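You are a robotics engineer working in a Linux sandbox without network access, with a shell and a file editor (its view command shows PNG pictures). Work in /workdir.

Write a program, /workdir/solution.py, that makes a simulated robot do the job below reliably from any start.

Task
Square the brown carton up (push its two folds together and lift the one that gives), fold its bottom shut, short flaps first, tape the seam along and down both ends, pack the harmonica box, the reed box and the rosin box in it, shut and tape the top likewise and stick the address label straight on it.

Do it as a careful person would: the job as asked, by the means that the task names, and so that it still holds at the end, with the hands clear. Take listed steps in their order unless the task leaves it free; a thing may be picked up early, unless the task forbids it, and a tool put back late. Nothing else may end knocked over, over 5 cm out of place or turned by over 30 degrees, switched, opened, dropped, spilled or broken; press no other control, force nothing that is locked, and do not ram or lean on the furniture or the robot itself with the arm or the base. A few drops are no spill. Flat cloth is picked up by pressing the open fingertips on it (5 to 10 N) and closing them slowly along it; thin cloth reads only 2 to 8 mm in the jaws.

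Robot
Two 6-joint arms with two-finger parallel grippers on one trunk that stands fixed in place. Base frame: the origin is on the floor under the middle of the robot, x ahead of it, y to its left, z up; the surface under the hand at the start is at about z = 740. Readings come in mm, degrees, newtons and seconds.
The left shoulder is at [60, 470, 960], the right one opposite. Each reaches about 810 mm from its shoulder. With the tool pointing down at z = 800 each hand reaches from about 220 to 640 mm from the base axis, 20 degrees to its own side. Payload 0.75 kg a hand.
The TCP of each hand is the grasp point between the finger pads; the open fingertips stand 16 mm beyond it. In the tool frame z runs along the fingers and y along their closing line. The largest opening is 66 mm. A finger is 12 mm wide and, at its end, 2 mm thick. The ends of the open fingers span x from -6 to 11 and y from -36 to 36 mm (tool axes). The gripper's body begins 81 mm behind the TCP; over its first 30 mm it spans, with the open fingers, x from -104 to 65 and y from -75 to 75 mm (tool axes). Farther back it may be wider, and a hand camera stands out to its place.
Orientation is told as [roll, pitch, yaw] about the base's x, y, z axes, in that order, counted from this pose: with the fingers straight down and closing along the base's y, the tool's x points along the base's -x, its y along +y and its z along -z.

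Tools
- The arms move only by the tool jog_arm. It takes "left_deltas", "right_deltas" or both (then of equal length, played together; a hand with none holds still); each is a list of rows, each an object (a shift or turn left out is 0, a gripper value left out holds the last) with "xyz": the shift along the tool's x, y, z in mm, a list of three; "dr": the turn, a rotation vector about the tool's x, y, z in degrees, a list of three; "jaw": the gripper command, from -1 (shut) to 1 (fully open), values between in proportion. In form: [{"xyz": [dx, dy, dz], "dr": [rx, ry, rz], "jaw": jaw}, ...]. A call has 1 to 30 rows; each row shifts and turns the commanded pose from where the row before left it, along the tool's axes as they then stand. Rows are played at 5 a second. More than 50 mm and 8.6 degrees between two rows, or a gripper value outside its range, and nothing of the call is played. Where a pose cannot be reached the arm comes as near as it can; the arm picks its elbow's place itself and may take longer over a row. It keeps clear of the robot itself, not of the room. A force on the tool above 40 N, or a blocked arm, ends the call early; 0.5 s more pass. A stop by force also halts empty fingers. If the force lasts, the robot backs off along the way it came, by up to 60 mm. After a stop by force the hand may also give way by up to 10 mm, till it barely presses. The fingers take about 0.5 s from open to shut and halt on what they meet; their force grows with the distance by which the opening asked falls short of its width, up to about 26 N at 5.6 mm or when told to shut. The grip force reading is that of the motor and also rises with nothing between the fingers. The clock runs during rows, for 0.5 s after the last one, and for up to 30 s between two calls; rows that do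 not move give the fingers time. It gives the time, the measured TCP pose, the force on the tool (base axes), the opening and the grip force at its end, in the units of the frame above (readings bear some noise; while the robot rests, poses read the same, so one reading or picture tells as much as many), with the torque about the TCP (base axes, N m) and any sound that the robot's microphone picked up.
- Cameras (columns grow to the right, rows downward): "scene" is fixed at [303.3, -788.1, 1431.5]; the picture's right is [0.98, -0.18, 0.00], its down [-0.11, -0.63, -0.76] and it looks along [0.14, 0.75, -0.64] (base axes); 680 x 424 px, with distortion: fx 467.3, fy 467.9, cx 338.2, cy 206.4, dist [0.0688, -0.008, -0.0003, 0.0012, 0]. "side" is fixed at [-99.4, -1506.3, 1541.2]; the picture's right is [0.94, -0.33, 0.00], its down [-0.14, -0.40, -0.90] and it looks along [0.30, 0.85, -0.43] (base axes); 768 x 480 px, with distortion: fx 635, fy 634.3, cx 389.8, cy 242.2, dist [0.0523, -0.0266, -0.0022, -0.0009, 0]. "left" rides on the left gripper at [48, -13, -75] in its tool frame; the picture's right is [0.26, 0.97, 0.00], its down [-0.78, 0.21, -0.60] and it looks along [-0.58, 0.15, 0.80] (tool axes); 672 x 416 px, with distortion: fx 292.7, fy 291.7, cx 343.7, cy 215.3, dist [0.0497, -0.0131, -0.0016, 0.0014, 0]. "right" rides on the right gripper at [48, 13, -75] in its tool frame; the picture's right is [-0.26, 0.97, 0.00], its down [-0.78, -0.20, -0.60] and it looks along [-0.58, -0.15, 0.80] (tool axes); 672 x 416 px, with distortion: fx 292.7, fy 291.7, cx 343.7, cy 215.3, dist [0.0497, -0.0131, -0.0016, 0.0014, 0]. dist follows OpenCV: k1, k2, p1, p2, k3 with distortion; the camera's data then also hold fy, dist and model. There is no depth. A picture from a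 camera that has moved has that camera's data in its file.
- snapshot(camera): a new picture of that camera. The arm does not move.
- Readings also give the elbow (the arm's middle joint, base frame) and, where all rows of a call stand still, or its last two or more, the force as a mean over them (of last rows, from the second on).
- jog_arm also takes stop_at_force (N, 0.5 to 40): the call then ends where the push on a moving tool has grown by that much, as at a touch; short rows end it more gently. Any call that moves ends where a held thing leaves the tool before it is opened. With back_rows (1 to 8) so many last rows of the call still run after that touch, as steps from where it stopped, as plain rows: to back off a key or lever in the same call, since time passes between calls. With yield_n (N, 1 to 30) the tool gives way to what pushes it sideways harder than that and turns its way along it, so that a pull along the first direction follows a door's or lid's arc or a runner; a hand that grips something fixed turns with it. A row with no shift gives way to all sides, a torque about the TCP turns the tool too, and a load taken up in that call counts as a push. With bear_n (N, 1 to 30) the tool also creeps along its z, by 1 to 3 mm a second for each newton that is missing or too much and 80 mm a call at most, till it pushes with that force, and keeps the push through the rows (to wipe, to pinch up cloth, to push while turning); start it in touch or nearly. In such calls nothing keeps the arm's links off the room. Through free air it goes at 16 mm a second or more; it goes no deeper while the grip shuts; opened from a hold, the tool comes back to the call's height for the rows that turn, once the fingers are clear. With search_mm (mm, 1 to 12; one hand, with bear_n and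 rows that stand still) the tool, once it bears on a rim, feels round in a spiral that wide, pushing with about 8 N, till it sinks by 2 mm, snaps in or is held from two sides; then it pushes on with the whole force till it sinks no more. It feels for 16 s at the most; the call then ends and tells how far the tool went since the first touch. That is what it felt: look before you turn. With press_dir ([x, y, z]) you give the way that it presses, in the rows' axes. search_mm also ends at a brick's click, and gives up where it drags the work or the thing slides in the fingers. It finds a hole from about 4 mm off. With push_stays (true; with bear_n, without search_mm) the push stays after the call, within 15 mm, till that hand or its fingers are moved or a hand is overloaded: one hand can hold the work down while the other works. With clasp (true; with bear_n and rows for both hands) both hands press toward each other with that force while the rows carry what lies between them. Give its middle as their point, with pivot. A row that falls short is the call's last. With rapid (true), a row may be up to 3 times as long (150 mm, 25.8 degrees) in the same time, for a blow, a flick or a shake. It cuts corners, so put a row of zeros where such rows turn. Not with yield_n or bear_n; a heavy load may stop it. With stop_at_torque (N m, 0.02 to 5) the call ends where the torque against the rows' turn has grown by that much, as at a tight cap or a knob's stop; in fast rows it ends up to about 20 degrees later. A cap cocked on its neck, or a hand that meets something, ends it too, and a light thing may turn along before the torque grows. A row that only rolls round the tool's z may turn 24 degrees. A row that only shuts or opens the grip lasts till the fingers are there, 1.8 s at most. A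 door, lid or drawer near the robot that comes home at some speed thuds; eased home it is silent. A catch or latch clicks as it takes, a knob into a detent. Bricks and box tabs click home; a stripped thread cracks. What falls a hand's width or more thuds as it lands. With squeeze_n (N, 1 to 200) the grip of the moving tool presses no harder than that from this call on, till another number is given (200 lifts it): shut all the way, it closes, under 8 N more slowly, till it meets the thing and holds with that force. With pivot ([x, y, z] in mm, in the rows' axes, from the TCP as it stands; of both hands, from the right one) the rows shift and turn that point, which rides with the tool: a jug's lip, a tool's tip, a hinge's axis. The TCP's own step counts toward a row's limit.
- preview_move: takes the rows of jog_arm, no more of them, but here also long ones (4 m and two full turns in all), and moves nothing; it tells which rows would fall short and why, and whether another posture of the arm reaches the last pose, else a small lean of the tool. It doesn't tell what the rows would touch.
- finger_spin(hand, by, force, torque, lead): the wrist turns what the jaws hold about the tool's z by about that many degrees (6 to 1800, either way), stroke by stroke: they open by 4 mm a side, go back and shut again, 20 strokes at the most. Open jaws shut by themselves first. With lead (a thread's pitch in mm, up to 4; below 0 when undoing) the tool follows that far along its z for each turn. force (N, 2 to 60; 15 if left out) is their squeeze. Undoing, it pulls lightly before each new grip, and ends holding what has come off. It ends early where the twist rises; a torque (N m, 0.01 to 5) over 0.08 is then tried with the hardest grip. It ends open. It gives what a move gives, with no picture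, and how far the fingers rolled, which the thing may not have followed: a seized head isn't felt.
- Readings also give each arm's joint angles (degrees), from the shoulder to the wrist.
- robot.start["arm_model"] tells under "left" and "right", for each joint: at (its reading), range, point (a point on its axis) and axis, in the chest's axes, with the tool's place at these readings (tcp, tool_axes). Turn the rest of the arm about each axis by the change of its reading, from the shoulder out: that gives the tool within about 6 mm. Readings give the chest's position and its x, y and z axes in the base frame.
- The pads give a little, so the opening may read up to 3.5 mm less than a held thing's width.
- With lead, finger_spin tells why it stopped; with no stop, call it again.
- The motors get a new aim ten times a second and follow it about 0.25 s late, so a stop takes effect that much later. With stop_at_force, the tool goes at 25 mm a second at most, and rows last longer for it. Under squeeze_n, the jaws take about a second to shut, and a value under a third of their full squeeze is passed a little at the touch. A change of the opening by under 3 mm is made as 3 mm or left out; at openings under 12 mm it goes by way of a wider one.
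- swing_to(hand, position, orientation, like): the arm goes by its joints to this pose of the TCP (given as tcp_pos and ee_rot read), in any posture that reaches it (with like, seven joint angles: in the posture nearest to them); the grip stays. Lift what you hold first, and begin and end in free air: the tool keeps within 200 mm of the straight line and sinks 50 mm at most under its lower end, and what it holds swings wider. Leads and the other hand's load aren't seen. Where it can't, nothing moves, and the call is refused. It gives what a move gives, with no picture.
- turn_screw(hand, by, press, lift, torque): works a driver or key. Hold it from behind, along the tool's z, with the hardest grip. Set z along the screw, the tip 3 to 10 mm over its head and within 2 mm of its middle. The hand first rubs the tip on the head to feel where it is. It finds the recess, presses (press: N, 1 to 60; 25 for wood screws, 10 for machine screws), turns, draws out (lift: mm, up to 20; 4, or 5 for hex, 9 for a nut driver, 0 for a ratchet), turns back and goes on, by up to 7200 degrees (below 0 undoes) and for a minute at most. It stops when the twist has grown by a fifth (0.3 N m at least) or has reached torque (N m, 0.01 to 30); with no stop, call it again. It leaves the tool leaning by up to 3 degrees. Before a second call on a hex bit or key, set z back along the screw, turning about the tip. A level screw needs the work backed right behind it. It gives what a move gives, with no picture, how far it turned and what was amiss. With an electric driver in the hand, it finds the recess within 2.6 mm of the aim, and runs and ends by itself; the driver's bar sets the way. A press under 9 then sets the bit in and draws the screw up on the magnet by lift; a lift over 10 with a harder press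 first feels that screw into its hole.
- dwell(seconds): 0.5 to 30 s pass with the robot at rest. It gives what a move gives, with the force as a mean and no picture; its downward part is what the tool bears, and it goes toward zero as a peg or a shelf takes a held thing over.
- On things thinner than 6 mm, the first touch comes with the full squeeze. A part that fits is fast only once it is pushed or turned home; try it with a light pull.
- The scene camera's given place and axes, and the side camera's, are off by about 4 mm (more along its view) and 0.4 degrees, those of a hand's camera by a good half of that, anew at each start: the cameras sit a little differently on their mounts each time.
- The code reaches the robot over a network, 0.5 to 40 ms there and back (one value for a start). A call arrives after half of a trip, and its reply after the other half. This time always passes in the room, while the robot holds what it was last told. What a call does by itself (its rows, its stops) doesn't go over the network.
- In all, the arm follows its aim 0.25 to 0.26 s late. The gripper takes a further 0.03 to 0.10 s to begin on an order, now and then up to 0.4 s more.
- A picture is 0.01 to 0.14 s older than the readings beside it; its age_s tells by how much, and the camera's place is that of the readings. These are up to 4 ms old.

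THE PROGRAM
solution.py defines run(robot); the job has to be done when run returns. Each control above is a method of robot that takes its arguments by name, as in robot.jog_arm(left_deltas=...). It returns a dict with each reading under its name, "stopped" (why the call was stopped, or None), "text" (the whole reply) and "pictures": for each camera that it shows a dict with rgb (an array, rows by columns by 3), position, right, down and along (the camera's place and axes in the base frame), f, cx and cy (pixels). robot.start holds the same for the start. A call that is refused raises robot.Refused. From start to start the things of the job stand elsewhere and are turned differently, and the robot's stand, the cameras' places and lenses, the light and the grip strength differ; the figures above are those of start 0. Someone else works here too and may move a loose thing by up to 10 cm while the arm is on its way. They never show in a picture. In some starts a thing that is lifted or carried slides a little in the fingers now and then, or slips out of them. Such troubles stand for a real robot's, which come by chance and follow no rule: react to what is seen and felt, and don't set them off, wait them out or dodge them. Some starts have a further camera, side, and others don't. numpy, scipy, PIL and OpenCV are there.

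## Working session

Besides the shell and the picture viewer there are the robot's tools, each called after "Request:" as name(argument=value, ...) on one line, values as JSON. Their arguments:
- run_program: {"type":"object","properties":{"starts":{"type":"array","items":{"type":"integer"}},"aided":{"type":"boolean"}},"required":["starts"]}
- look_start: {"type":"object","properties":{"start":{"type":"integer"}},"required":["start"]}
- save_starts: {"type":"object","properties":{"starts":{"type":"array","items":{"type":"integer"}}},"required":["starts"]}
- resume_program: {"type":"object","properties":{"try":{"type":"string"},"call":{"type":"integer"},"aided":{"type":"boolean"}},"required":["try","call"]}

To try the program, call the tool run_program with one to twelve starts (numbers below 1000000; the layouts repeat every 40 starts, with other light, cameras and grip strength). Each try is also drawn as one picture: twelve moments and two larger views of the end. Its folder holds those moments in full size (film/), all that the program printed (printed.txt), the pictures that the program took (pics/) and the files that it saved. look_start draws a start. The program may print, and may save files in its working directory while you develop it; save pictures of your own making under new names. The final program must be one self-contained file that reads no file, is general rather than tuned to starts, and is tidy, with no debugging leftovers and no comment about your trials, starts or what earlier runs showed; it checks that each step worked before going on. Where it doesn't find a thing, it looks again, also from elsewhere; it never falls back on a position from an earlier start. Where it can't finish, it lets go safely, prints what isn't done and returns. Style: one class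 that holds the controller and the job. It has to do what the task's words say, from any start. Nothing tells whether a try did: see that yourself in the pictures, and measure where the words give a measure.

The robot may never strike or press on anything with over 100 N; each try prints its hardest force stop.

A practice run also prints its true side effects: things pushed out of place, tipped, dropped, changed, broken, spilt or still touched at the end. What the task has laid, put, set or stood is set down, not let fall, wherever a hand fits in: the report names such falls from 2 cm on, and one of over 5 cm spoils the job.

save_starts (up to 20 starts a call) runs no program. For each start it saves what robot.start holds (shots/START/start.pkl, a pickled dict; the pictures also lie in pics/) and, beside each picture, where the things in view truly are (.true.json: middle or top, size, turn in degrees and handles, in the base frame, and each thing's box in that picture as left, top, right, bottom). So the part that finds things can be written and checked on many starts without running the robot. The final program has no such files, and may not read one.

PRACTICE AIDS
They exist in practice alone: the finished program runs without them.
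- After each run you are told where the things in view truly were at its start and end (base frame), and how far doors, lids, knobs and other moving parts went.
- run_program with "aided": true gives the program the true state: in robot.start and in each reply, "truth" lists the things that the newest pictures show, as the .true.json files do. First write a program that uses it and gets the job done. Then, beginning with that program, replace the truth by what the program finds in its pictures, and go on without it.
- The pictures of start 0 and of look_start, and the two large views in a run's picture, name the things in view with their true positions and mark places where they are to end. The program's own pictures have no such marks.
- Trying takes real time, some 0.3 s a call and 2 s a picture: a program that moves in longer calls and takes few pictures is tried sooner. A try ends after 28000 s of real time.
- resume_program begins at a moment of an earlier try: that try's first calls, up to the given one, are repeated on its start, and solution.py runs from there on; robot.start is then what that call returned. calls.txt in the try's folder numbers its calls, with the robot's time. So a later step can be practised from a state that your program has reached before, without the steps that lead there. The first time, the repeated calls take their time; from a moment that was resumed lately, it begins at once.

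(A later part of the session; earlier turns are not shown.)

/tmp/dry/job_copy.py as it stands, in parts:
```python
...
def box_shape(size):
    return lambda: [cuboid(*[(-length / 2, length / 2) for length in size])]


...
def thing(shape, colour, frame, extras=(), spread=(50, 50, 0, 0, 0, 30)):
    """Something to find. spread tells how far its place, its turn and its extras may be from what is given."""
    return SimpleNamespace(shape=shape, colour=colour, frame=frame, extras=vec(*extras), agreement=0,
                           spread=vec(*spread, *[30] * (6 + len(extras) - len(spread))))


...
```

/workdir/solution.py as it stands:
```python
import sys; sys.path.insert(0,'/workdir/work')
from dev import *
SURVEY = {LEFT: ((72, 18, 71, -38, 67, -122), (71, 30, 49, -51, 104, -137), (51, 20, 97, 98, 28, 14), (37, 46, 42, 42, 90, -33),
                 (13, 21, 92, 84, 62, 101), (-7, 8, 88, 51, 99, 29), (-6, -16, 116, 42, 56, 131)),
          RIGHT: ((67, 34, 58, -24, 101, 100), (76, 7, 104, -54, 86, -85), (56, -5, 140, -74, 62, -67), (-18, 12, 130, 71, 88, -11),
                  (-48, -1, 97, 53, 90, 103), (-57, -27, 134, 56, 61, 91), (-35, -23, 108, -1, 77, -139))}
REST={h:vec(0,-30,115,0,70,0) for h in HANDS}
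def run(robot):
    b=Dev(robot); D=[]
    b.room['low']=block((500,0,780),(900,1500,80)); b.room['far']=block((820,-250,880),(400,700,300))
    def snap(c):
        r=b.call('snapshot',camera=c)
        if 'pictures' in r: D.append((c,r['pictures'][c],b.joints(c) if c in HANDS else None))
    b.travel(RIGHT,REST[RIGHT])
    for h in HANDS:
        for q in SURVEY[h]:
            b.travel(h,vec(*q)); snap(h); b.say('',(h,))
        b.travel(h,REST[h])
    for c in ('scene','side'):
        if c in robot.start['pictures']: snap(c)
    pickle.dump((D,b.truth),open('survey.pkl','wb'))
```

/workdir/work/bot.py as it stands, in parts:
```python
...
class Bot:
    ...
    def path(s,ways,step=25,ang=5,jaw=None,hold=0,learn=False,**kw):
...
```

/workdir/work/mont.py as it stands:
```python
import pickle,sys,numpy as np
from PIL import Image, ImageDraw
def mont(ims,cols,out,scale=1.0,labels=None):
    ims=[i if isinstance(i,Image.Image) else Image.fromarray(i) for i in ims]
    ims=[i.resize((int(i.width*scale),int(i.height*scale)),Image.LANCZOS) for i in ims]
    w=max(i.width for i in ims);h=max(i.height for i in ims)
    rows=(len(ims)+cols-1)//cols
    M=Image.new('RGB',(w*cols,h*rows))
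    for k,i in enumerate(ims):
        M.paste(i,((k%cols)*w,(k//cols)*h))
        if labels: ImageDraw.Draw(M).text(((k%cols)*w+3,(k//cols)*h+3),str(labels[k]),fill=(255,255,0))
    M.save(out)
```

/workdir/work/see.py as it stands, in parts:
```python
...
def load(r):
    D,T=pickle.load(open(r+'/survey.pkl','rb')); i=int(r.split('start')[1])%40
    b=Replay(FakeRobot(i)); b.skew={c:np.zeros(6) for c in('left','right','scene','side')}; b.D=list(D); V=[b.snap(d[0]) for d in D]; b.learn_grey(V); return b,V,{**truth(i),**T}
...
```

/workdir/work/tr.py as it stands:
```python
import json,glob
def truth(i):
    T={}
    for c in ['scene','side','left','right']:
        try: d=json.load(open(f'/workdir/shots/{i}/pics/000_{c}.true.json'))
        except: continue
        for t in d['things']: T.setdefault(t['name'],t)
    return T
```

View /workdir/work/c1.png

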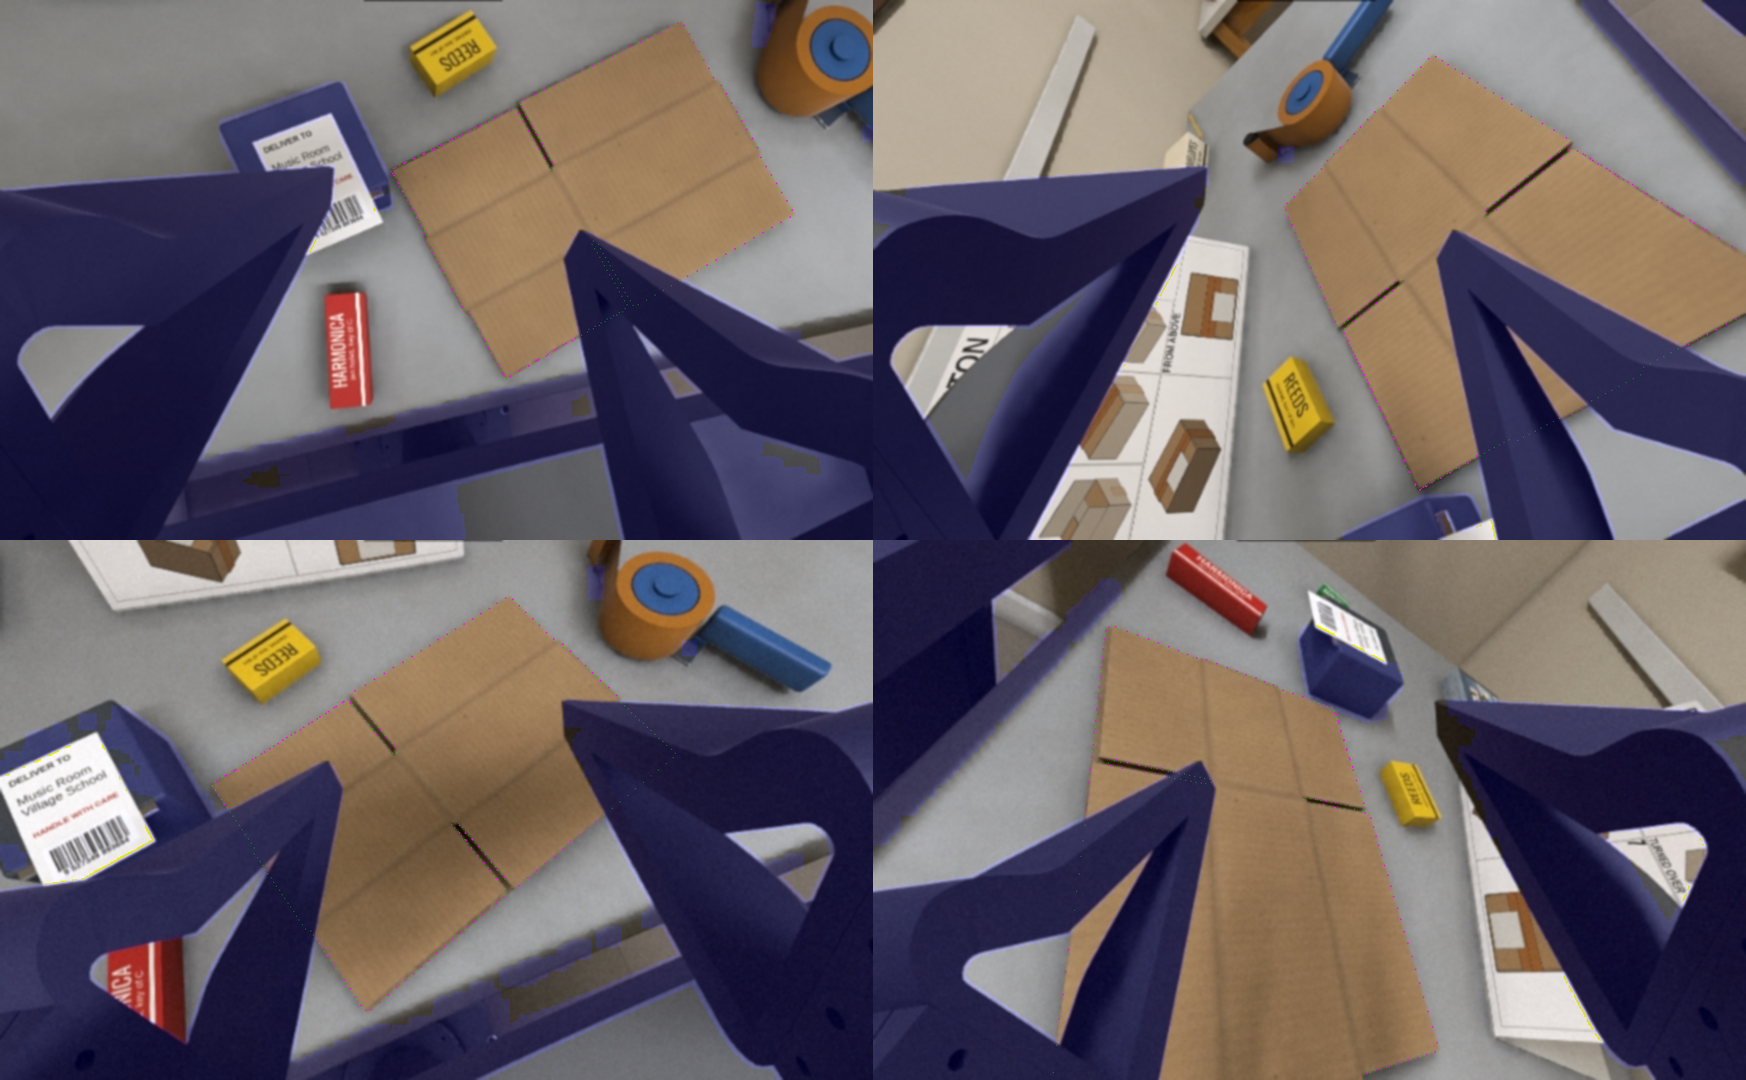

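```bash
cd /workdir; cat > work/cal4.py <<'E'
import sys; sys.path.insert(0,'/workdir/work')
from see import *
def true_things(T,spread=(.3,.3,0,0,0,.3)):
    F=lambda t,off=(0,0,0),dy=0,z=None:(vec(*t['centre'][:2],t['centre'][2] if z is None else z)+rz(t['yaw'])@vec(*off),rz(t['yaw']+dy))
    out=[thing(flat_shape,'brown',F(T['brown carton'],(85,0,0),0,740),spread=spread)]
    for n,c in (('reed box','yellow'),('harmonica box','red'),('rosin box','green')): out.append(thing(box_shape(ITEMS[n]),c,F(T[n],z=740+ITEMS[n][2]/2),spread=spread))
    out.append(thing(gun_shape,'blue',F(T['blue tape gun']),spread=spread)); out.append(thing(label_shape,'white',F(T['address label'],dy=90),spread=spread))
    return out
if __name__=='__main__':
  R={}
  for r in sorted(glob.glob('/workdir/runs/055_*')):
    b,V,T=load(r); th=true_things(T); b.fit(th[:1],V,(25,18,10,6,4),True); b.fit(th,V,(8,4,3,3),True)
    m,res,(S,E)=b.debug; k=0; per=np.zeros((len(th),len(V))); sg=[[] for _ in th]; pv=[[] for _ in V]
    for t,v,i,*_ in m: sg[t]+=list(res[k:k+len(i)]); pv[v]+=list(res[k:k+len(i)]); k+=len(i)
    print(r[-2:],b.offset['left'],b.offset['right'],'med',' '.join('%.2f'%np.median(np.abs(s)) for s in sg),'bias',' '.join('%.2f'%np.median(s) for s in sg),'agr',' '.join('%.1f'%t.agreement for t in th))
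    print('    views',' '.join('%.2f'%np.median(np.abs(s)) for s in pv),b.skew['left'],b.skew['right'])
    R[r]=dict(m=m,S=S,V=[SimpleNamespace(**{k:v for k,v in vars(x).items() if k in('camera','told','read','focal','centre','distortion')}) for x in V],off=b.offset,skew=b.skew)
  pickle.dump(R,open('/tmp/cal4.pkl','wb'))
E
python3 work/cal4.py
```

```text
40 [ 0.74  0.14  0.11 -2.35  0.69  2.41] [-0.33 -0.46  0.48  0.26  0.99  2.32] med 0.44 0.55 0.44 0.45 0.83 0.52 bias -0.25 0.43 0.32 0.44 0.38 -0.22 agr 0.8 0.9 0.8 0.8 0.5 0.7
    views 0.59 0.45 0.45 0.44 0.45 0.85 0.72 0.67 0.46 0.45 0.34 0.45 0.42 0.45 0.36 0.41 [-1.71 -1.9   2.87  0.05  0.31  0.14] [ 0.92 -1.44  5.34 -0.13 -0.1  -0.1 ]
42 [ 2.06  0.58 -0.59 -4.93 -0.55  4.53] [-1.2  -0.29  0.12  2.38  1.64  1.93] med 0.44 0.44 0.44 0.45 0.78 0.44 bias -0.18 0.44 0.40 0.45 0.35 -0.28 agr 0.8 0.9 0.9 0.9 0.5 0.9
    views 0.43 0.44 0.42 0.44 0.45 0.58 0.45 0.68 0.58 0.44 0.40 0.44 0.45 0.54 0.46 0.45 [ 1.86 -1.38 -2.31  0.06 -0.03 -0.21] [ 0.7  -0.59 -3.74 -0.14 -0.29 -0.18]
46 [-0.92 -0.02 -0.04  1.81  1.78 -2.19] [ 0.03  0.07  0.09  0.64 -0.5   5.95] med 0.44 0.69 0.50 0.54 0.71 0.44 bias -0.06 0.22 0.19 0.37 0.58 -0.17 agr 0.8 0.6 0.8 0.7 0.7 0.7
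    views 0.36 1.04 0.58 0.42 0.46 0.71 0.72 0.40 0.65 0.41 0.36 0.53 0.40 0.50 0.40 0.24 [-1.19 -1.81  2.11 -0.02  0.08  0.12] [ 0.87 -3.61  4.   -0.07 -0.11  0.1 ]
48 [ 1.17  0.42 -0.54 -3.26  0.61 -0.35] [ 0.27  0.06 -0.28 -0.87  0.95  2.38] med 0.28 0.37 0.36 0.44 0.52 0.40 bias -0.14 0.32 0.22 0.32 0.35 -0.28 agr 0.8 0.9 0.9 0.7 0.8 0.8
    views 0.35 0.49 0.34 0.34 0.35 0.45 0.27 0.40 0.27 0.24 0.32 0.37 0.67 0.35 0.25 0.44 [-0.21 -0.81  0.13 -0.12  0.17  0.13] [ 0.78  2.83  8.8  -0.25 -0.02  0.05]
50 [-0.13  0.19 -0.45  1.1   0.36  0.78] [ 0.32 -0.14  0.33 -1.36  0.35 -4.14] med 0.32 0.32 0.45 0.41 0.72 0.41 bias 0.00 0.28 0.43 0.38 0.58 -0.36 agr 0.8 0.7 0.9 0.9 0.6 0.9
    views 0.42 0.41 0.32 0.40 0.40 0.39 0.40 0.44 0.45 0.21 0.26 0.40 0.54 0.45 0.26 0.38 [ 0.07  0.03 -1.11 -0.15  0.07  0.05] [ 0.89  1.72  1.87  0.11 -0.1  -0.19]
54 [ 1.52  0.05  0.01 -3.34 -1.33  1.81] [-0.34 -0.08 -0.05 -1.23  2.23 -0.79] med 0.45 0.47 0.55 0.64 0.80 0.45 bias -0.08 0.40 0.36 0.54 0.41 -0.19 agr 0.7 0.8 0.7 0.7 0.5 0.8
    views 0.45 0.46 0.59 0.62 0.53 0.44 0.45 0.40 0.40 0.22 0.46 0.85 0.69 0.96 0.43 0.41 [ 1.22 -1.95 -5.67 -0.12 -0.   -0.11] [-4.52 -4.39  3.58 -0.09 -0.55 -0.38]
59 [-0.11 -0.12 -0.07  0.99 -0.62  0.66] [ 0.68 -0.09 -0.2  -1.74  0.56  3.07] med 0.42 0.32 0.44 0.49 0.55 0.40 bias -0.08 0.26 0.27 0.43 0.46 -0.21 agr 0.8 0.8 0.8 0.8 0.8 0.8
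    views 0.39 0.45 0.38 0.33 0.45 0.73 0.43 0.58 0.43 0.35 0.39 0.36 0.60 0.68 0.28 0.29 [-2.59  4.87  0.54  0.11 -0.06  0.01] [-3.17 -3.6   3.56 -0.57  0.24  0.31]
60 [-0.78 -0.45  0.72  1.82 -0.61 -2.25] [ 0.41  0.11  0.05 -0.14 -1.59 -0.89] med 0.37 0.51 0.44 0.45 0.73 0.28 bias 0.04 0.45 0.42 0.45 0.46 -0.05 agr 0.8 0.8 0.9 0.8 0.6 0.9
    views 0.35 0.39 0.29 0.44 0.46 0.45 0.51 0.59 0.56 0.55 0.40 0.44 0.45 0.43 0.31 0.32 [-1.8  -0.4  -1.58 -0.02 -0.1   0.03] [-1.26  2.69 -7.82 -0.23  0.24  0.2 ]
61 [-0.81  0.1  -0.19  1.08  1.75 -1.63] [ 0.35 -0.39  0.42 -1.12  0.2  -0.12] med 0.49 0.68 0.90 0.45 0.66 0.50 bias -0.19 0.06 0.87 0.29 0.44 -0.31 agr 0.6 0.7 0.4 0.7 0.6 0.6
    views 0.39 1.12 0.76 0.60 0.53 0.90 0.47 0.83 0.73 0.50 0.41 0.50 0.68 0.51 0.44 0.36 [ 1.51 -1.11 -2.89 -0.46  0.22  0.23] [-0.58 -2.45 -3.77 -0.24 -0.1  -0.05]
65 [ 0.15 -0.08  0.45  2.01 -3.58  0.35] [ 0.6  -0.19  0.47 -1.78 -0.85 -3.11] med 0.42 0.62 0.69 0.46 0.47 0.42 bias -0.07 0.32 0.62 0.44 0.42 -0.33 agr 0.8 0.7 0.6 0.8 0.7 0.7
    views 0.53 1.07 0.61 0.72 0.49 0.77 0.56 0.32 0.41 0.25 0.37 0.43 0.31 0.37 0.22 0.35 [-0.13  4.71 -4.22  0.3  -0.15 -0.12] [-0.45  0.01 -0.31  0.05  0.07 -0.08]
76 [-0.16 -0.15  0.41 -0.51  1.02 -2.13] [-0.2  -0.06 -0.02  0.51  0.64  3.32] med 0.42 0.59 0.47 0.45 0.69 0.38 bias -0.05 0.44 0.37 0.39 0.47 -0.16 agr 0.8 0.7 0.7 0.8 0.7 0.6
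    views 0.74 0.71 0.46 0.48 0.45 0.94 0.69 0.46 0.34 0.23 0.33 0.42 0.45 0.45 0.33 0.36 [-4.41 -3.51 -1.83 -0.2   0.33  0.39] [ 0.09 -0.37  3.94 -0.17  0.08  0.19]
79 [ 0.31 -0.    0.04  0.08 -0.98 -1.74] [-2.55 -0.08  0.07  6.47  0.63  2.63] med 0.41 0.49 0.40 0.45 0.74 0.37 bias -0.00 0.45 0.27 0.41 0.16 -0.26 agr 0.8 0.8 0.9 0.7 0.5 0.9
    views 0.44 0.44 0.42 0.48 0.44 0.44 0.42 0.43 0.40 0.44 0.28 0.51 0.45 0.46 0.21 0.33 [-2.42 -1.59 -0.11 -0.45 -0.14 -0.03] [ 1.9   0.81  1.35 -0.13 -0.28 -0.14]
```

```bash
cd /workdir; wc -l work/src/*.py work/*.py solution.py
```

```text
    38 work/src/00_head.py
   199 work/src/10_geom.py
   140 work/src/12_shapes.py
   307 work/src/20_ctl.py
   119 work/src/30_see.py
    79 work/src/50_square.py
    36 work/src/52_stand.py
    54 work/src/55_clasp.py
    64 work/src/58_pack.py
    82 work/src/60_fold.py
    74 work/src/70_tape.py
    24 work/src/80_label.py
   112 work/base.py
   149 work/bot.py
   146 work/bot_old.py
    46 work/cal1.py
    30 work/cal2.py
    36 work/cal3.py
    18 work/cal4.py
    72 work/design.py
   142 work/dev.py
    29 work/edge.py
    10 work/film.py
    15 work/gunx.py
    20 work/lay.py
    23 work/maps.py
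    12 work/mont.py
    12 work/rect.py
    20 work/sag.py
    37 work/see.py
    41 work/sq.py
    14 work/top40.py
     8 work/tr.py
    17 work/trk.py
    21 solution.py
  2246 total
```

```bash
cd /workdir/work/src; cat 00_head.py 10_geom.py 12_shapes.py
```

```text
"""Squares a flat carton, tapes its bottom, packs three boxes, tapes its top and labels it."""
import itertools
import math
from types import SimpleNamespace

import cv2
import numpy as np
from scipy.optimize import least_squares
from scipy.sparse.csgraph import dijkstra
from scipy.spatial.transform import Rotation

# Lengths are in mm, angles in degrees. A pose is a pair (position, axes as columns).
TABLE = 740.0
LEFT, RIGHT = HANDS = ("left", "right")
SIDE = {LEFT: -1, RIGHT: 1}
SHOULDER = {LEFT: np.array([60.0, 470, 960]), RIGHT: np.array([60.0, -470, 960])}
UPPER_ARM, FOREARM, HAND, ELBOW_OFFSET = 305.9, 300.0, 199.8, 11.31
LIMITS = np.array([[-175.0, 175], [-104, 70], [2, 178], [-175, 175], [-105, 126], [-175, 175]])
FRICTION_LAG = np.array([0.27, 0.5, 0.48, 0.15, 0.15, 0.33])
SOFTNESS = np.array([0.8, 0.32, 0.31, 0.7, 0.4, 2.5])  # degrees that a joint gives for each N m
FLANGE = np.array([[0.0, 0, 1], [0, 1, 0], [-1, 0, 0]])
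DOWN = np.diag([-1.0, 1, -1])
UP = np.array([0.0, 0, 1])
OPENING = 66.0
# Half sizes of the squared carton: along its seam, across it, up its walls and up to the edges of its open flaps.
LENGTH, BREADTH, WALL, TALL = 123.5, 88.5, 50.5, 137.0
ITEMS = {"reed box": (85, 52, 26), "harmonica box": (115, 40, 30), "rosin box": (55, 45, 28)}
# The tape gun in its own frame, x from its handle to its nose: its roller's middle, and all of it as balls.
ROLLER = np.array([141.5, -49.5, 0])
GUN = np.array([(x, -16.5, 0, 19) for x in (-140, -110, -80)] + [(38, 9.5, 0, 58), (100, -30, 0, 32), (141.5, -49.5, 0, 27)])
GUN_BOXES = (((-84, -16.5, -7), (138, 24, 44)), ((38, 9.5, 0), (104, 104, 54)), ((118, -28, 0), (72, 68, 58)))
# Colours, after division by the table's: the direction and the length of (red - green, green - blue).
HUES = {"brown": (50, 0.3), "red": (8, 0.65), "yellow": (76, 0.75), "green": (142, 0.42), "blue": (237, 0.43)}
CELL = 6
GRID = np.stack(np.meshgrid(np.arange(160.0, 860, CELL), np.arange(-800.0, 560, CELL), indexing="ij"), axis=2)
# How far the joints' readings may be off, and the places and axes of the fixed cameras and of those on the hands.
OFFSET_SPREAD = np.array([0.7, 0.7, 0.7, 0.7, 0.7, 1.8])
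SKEW_SPREAD = np.array([[4, 4, 8, 0.4, 0.4, 0.4], [2.5, 2.5, 3.5, 0.3, 0.3, 0.3]])


def vec(*values):
    return np.array(values, float)


def unit(v):
    return np.asarray(v, float) / np.linalg.norm(v)


def sin(angle):
    return math.sin(math.radians(angle))


def cos(angle):
    return math.cos(math.radians(angle))


def wrap(angle, period=360):
    return (angle + period / 2) % period - period / 2


def heading(v):
    return math.degrees(math.atan2(v[1], v[0]))


def rx(a):
    return np.array([[1, 0, 0], [0, cos(a), -sin(a)], [0, sin(a), cos(a)]])


def ry(a):
    return np.array([[cos(a), 0, sin(a)], [0, 1, 0], [-sin(a), 0, cos(a)]])


def rz(a):
    return np.array([[cos(a), -sin(a), 0], [sin(a), cos(a), 0], [0, 0, 1]])


def turn(rotvec):
    return cv2.Rodrigues(np.radians(np.asarray(rotvec, float)))[0]


def turn_between(a, b):
    """The rotation vector that takes axes a to axes b, told in a."""
    return np.degrees(Rotation.from_matrix(a.T @ b).as_rotvec())


def lean(azimuth, tilt, roll=0):
    """Tool axes that point down, leaned by tilt toward azimuth and rolled about the fingers."""
    return rz(azimuth) @ ry(-tilt) @ DOWN @ rz(roll)


def tip_at(point, axes):
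    """The pose that puts the shut fingertips over a point, their lowest corner at its height."""
    low = min(axes[2] @ vec(x, y, 16) for x in (-5, 9) for y in (-2, 2))
    middle = axes @ vec(2, 0, 16)
    return np.asarray(point, float) - vec(middle[0], middle[1], low), axes


def touching(point, axes, toward):
    """The pose in which the shut fingertips, coming toward a face, meet it at a point."""
    corner = vec(2, 0, 16) + np.clip(5 * axes.T @ toward, -1, 1) * (7, 2, 0)
    return point - axes @ corner, axes


def give(hand, q, force, point):
    """How far the soft joints turn under a force on a point of the tool."""
    (tcp, axes), elbow, wrist, joints = linkage(hand, q)
    levers = tcp + axes @ point - np.array([SHOULDER[hand]] * 2 + [elbow] + [wrist] * 3)
    return SOFTNESS * np.sum(np.cross(levers / 1000, force) * joints, axis=1)


def pressing(hand, pose, force, point=(0, 0, 16)):
    """The pose to aim at so that the soft arm, held at this pose, pushes with this force at a point of the tool."""
    for q in inverse(hand, pose):
        return forward(hand, q + give(hand, q, force, point))
    return pose


def shifted(pose, by):
    return pose[0] + by, pose[1]


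def backed(pose, by):
    """The pose drawn back along the fingers."""
    return shifted(pose, -by * pose[1][:, 2])


def placed(frame, pose):
    """A pose that is told in a frame, in the frame's own terms."""
    return frame[0] + frame[1] @ pose[0], frame[1] @ pose[1]


def seen_from(frame, pose):
    """A pose as it is told in a frame."""
    return (pose[0] - frame[0]) @ frame[1], frame[1].T @ pose[1]


def camera_pose(picture):
    axes = np.column_stack([picture["right"], picture["down"], picture["along"]])
    return vec(*picture["position"]), Rotation.from_matrix(axes).as_matrix()


def linkage(hand, q):
    """TCP pose, elbow, wrist and the axes of the six joints."""
    s = SIDE[hand]
    waist = rz(s * q[0])
    elbow = SHOULDER[hand] + UPPER_ARM * (waist @ ry(q[1] + ELBOW_OFFSET))[:, 2]
    fore = waist @ ry(q[1] + q[2] - 90)
    wrist = elbow + FOREARM * fore[:, 0]
    bent = fore @ rx(s * q[3]) @ ry(q[4])
    axes = bent @ rx(s * q[5]) @ FLANGE
    joints = [s * UP, waist[:, 1], waist[:, 1], s * fore[:, 0], bent[:, 1], s * bent[:, 0]]
    return (wrist + HAND * axes[:, 2], axes), elbow, wrist, joints


def forward(hand, q):
    return linkage(hand, q)[0]


def inverse(hand, pose):
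    """The joint angles, within their limits, that reach a pose: none, one or two sets."""
    s = SIDE[hand]
    w = pose[0] - HAND * pose[1][:, 2] - SHOULDER[hand]
    reach, out = np.linalg.norm(w), math.hypot(w[0], w[1])
    if not 120 < reach < UPPER_ARM + FOREARM - 1:
        return []
    upper = math.degrees(math.atan2(out, w[2])
                         - math.acos((UPPER_ARM ** 2 + reach ** 2 - FOREARM ** 2) / (2 * UPPER_ARM * reach)))
    slope = math.degrees(math.atan2(UPPER_ARM * cos(upper) - w[2], out - UPPER_ARM * sin(upper)))
    m = (rz(heading(w)) @ ry(slope)).T @ pose[1] @ FLANGE.T
    bend = math.degrees(math.acos(min(1, max(-1, m[0, 0]))))
    first, last = heading((-m[2, 0], m[1, 0])), heading((m[0, 2], m[0, 1]))
    arm = (s * heading(w), upper - ELBOW_OFFSET, slope + 90 - upper + ELBOW_OFFSET)
    both = (vec(*arm, s * first, bend, s * last), vec(*arm, s * wrap(first + 180), -bend, s * wrap(last + 180)))
    return [q for q in both if slack(q) >= 0]


def slack(q):
    """How far the joints are from their limits."""
    return min((q - LIMITS[:, 0]).min(), (LIMITS[:, 1] - q).min())


def legs(a, b):
    """The way between two sets of joint angles, split so that the forearm doesn't roll while the wrist is straight."""
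    if a[4] * b[4] >= 0:
        return [(a, b)]
    straight = a + (b - a) * a[4] / (a[4] - b[4])
    first, last = (straight + (end - straight) * min(1, 12 / abs(end[4])) * (1, 1, 1, 0, 1, 1) for end in (a, b))
    return [(a, first), (first, last), (last, b)]


def strides(hand, a, b):
    """Joint angles from a to b in steps that fit a row."""
    tcps = np.array([forward(hand, q)[0] for q in np.linspace(a, b, 5)])
    d = np.abs(b - a)
    n = math.ceil(max(4 * np.linalg.norm(np.diff(tcps, axis=0), axis=1).max() / 35,
                      (d[0] + abs((b - a)[1:3].sum()) + d[3:].sum()) / 8, d.max() / 7, 1))
    return list(np.linspace(a, b, n + 1)[1:])


def sag(hand, q):
    """How far the arm's own weight bends each of its soft joints."""
    (tcp, axes), elbow, wrist, joints = linkage(hand, q)
    mass = tcp - axes @ vec(30, 0, 100)
    arms = [(elbow + wrist + mass) / 3 - SHOULDER[hand], (wrist + mass) / 2 - elbow] + [mass - wrist] * 3
    levers = [(j[1] * a[0] - j[0] * a[1]) / 1000 for j, a in zip(joints[1:], arms)]
    return vec(0, *levers) * (0, 3.0, 2.1, 4.5, 2.2, 2.5)


def distance(a, b):
    """The least distance between two sets of balls (x, y, z, radius)."""
    return (np.linalg.norm(a[:, None, :3] - b[:, :3], axis=2) - a[:, 3:] - b[:, 3]).min()


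def part(ways, first, last=None):
    return {hand: poses[first:last] for hand, poses in ways.items()}


def block(middle, size, yaw=0):
    """An obstacle, which is a list of upright boxes."""
    return [(vec(*middle), rz(yaw), vec(*size) / 2)]


def blocks(frame, *boxes):
    """An obstacle made of boxes (middle, size) that are told in a frame."""
    return [(frame[0] + frame[1] @ middle, frame[1], vec(*size) / 2) for middle, size in boxes]


def lattice(xs, ys, zs, radius=4):
    return [(*p, radius) for p in itertools.product(xs, ys, zs)]


# The gripper as balls (x, y, z, radius) in the tool frame.
GRIPPER = np.array(
    lattice((-16, 16), np.linspace(-72, 72, 7), (-77, -96)) + lattice((-113, -88, -64), (-20, 20), (-97, -134))
    + lattice((48, 62), (-28, 0, 28), (-74, -89)) + lattice((-24, 26), (-26, 26), (-48,))
    + lattice((-8,), (0,), (-112,), 34) + lattice((0,), (0,), (-145, -175, -205), 37), float)
FINGER = np.array([(2, 1, 10, 6), (2, 5, -6, 11), (2, 11, -26, 17)], float)


# ---- The shapes of things, as lists of convex solids in their own frames

def cuboid(xs, ys, zs):
    return np.array(list(itertools.product(xs, ys, zs)), float)


def drum(x, y, radius, zs):
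    return np.array([(x + radius * cos(a), y + radius * sin(a), z) for a in range(0, 360, 15) for z in zs])


def panels(angle, upper, lower):
    """The walls and flaps of the standing carton about its middle, from its near wall round by the right one."""
    slant = 170 * vec(cos(angle), sin(angle), 0)
    corners = [vec(-120, -85, 0), vec(120, -85, 0), vec(120, -85, 0) + slant, vec(-120, -85, 0) + slant]
    solids = []
    for k, (length, half, direction) in enumerate(((240, WALL, 0), (170, 47, angle), (240, WALL, 180), (170, 47, angle + 180))):
        parts = [cuboid((0, length), (-3.5, 0), (-half, half))]
        for end, fold in ((1, upper[k]), (-1, lower[k])):
            flap = cuboid((3, length - 3), (-1.75, 1.75), (0, end * 86)) @ rx(-end * fold).T
            parts.append(flap + (0, -1.75, end * half))
        solids += [corners[k] + solid @ rz(direction).T for solid in parts]
    return solids


def flat_shape():
    """What is seen of the flat carton from above, about the middle of its underside."""
    def plate(xs, ys):
        return np.array([(x, y, np.interp(x, (-205, -35), (7, 13))) for x in xs for y in ys])

    return ([plate((-205, -35), (-47, 47)), plate((-35, 205), (-WALL, WALL))]
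            + [solid for s in (-1, 1) for solid in (plate((-202, -38), (47 * s, 133 * s)), plate((-32, 202), (WALL * s, 136.5 * s)),
                                                    cuboid((-202, -38), (125 * s, 136.5 * s), (3.5,)))])


def tube_shape(angle):
    return [solid @ rx(90).T for solid in panels(angle, (0,) * 4, (0,) * 4)]


def upturned_shape(*flaps):
    return [solid - WALL * UP for solid in panels(90, flaps, (0,) * 4)]


def upright_shape(*flaps):
    return [solid - WALL * UP for solid in panels(90, flaps, (90,) * 4)]


def box_shape(size):
    return lambda: [cuboid(*[(-length / 2, length / 2) for length in size])]


def gun_shape():
    """The blue parts of the tape gun: its handle and the hub of its roll."""
    return [cuboid((-153, -24), (-26.5, -6.5), (-14, 14)), drum(38, 9.5, 37, (24,))]


def label_shape():
    return [cuboid((-57, 57), (-38, 38), (0,))]


def leaflet_shape():
    return [cuboid((0,), (-210, 210), (0, 297)) @ ry(27).T]


def thing(shape, colour, frame, extras=(), spread=(50, 50, 0, 0, 0, 30)):
    """Something to find. spread tells how far its place, its turn and its extras may be from what is given."""
    return SimpleNamespace(shape=shape, colour=colour, frame=frame, extras=vec(*extras), agreement=0,
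                           spread=vec(*spread, *[30] * (6 + len(extras) - len(spread))))


# ---- Pictures

def project(view, eye, points):
    """The pixels at which a camera sees points."""
    local = (points - eye[0]) @ eye[1]
    x, y = (local[:, :2] / np.maximum(local[:, 2:], 1)).T
    k1, k2, p1, p2, k3 = view.distortion
    square = np.minimum(x * x + y * y, 3)
    gain = 1 + square * (k1 + square * (k2 + square * k3))
    return view.centre + view.focal * np.column_stack([x * gain + 2 * p1 * x * y + p2 * (square + 2 * x * x),
                                                      y * gain + 2 * p2 * x * y + p1 * (square + 2 * y * y)])


def sample(image, pixels, beyond=0):
    """An image's values at an array of rows of pixels."""
    return cv2.remap(image, np.clip(pixels, -99, 9999).astype(np.float32), None, cv2.INTER_LINEAR, borderValue=(beyond,) * 3)


def likeness(view, colour):
    """An image that is about 1 where a picture has a colour, and 0 or less where it is grey or has another hue."""
    if colour not in view.likeness:
        red, green, blue = cv2.split(view.balanced)
        if colour == "white":
            view.likeness[colour] = 2 * np.minimum(np.minimum(red, green), blue) - 2
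        else:
            hue, strength = HUES[colour]
            along = (red - green) * cos(hue) + (green - blue) * sin(hue)
            across = cv2.blur((red - green) * sin(hue) - (green - blue) * cos(hue), (3, 3))
            view.likeness[colour] = np.maximum(along - 3 * np.maximum(np.abs(across) - 0.04 - 0.2 * along, 0), -0.03) / strength
    return view.likeness[colour]


def outline(solids, eye, spacing):
    """Points on the outline of solids as eye sees them: for each two corners, and how far it lies from one to the other."""
    local = (np.vstack(solids) - eye[0]) @ eye[1]
    flat = local[:, :2] / np.maximum(local[:, 2:], 1)
    firsts = np.cumsum([0] + [len(solid) for solid in solids])
    rings = [a + cv2.convexHull(flat[a:b].astype(np.float32), returnPoints=False)[:, 0]
             for a, b in zip(firsts, firsts[1:]) if local[a:b, 2].min() > 20]
    found = [(i, j, (k + 0.5) / count) for ring in rings for i, j in zip(ring, np.roll(ring, -1))
             for count in [min(round(np.linalg.norm(flat[j] - flat[i]) / spacing + 0.3), 20)] for k in range(count)]
    i, j, share = np.array(found).reshape(-1, 3).T
    i, j = i.astype(int), j.astype(int)
    seen = local[i] + share[:, None] * (local[j] - local[i])
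    outward = (flat[j] - flat[i])[:, ::-1] * (1, -1)
    beside = seen[:, :2] / seen[:, 2:] + 0.25 * spacing * outward / np.linalg.norm(outward, axis=1, keepdims=True)
    free = np.ones(len(i), bool)
    for ring in rings:
        sides = flat[np.roll(ring, -1)] - flat[ring]
        free &= (((beside[:, None] - flat[ring]) * sides[:, ::-1] * (1, -1)).sum(axis=2) > 0).any(axis=1)
    return i[free], j[free], share[free, None]


def edges(view, colour, pixels, outward, reach):
    """For each pixel how far outward the colour ends most sharply, whether it does end, and whether it is in sight."""
    steps = np.arange(-reach - 2, reach + 2.1, 0.5)
    lines = pixels[:, None] + outward[:, None] * steps[:, None]
    values, hidden = sample(likeness(view, colour), lines), sample(view.hidden, lines, 1) > 0
    if colour == "white":
        hidden = sample(0 * view.hidden, lines, 1) > 0
    values = np.minimum(values, 1.4)
    drop = (values[:, 1:-7] + values[:, 2:-6] + values[:, 3:-5] - values[:, 5:-3] - values[:, 6:-2] - values[:, 7:-1]) / 3
    clean = (values[:, 8:] < 0.55 * values[:, :-8]) & ~hidden[:, 8:] & ~hidden[:, :-8]
    best = np.clip(np.argmax(drop * clean * (1 - 0.4 * np.abs(steps[4:-4]) / reach), axis=1), 1, drop.shape[1] - 2)
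    rows = np.arange(len(best))
    before, at, after = (drop[rows, best + k] for k in (-1, 0, 1))
    fine = np.clip(0.5 * (before - after) / np.minimum(before - 2 * at + after, -1e-6), -1, 1)
    middle = len(steps) // 2
    return steps[4 + best] + 0.5 * fine, clean[rows, best] & (at > 0.12), ~hidden[:, middle - 4:middle + 5].any(axis=1)
```

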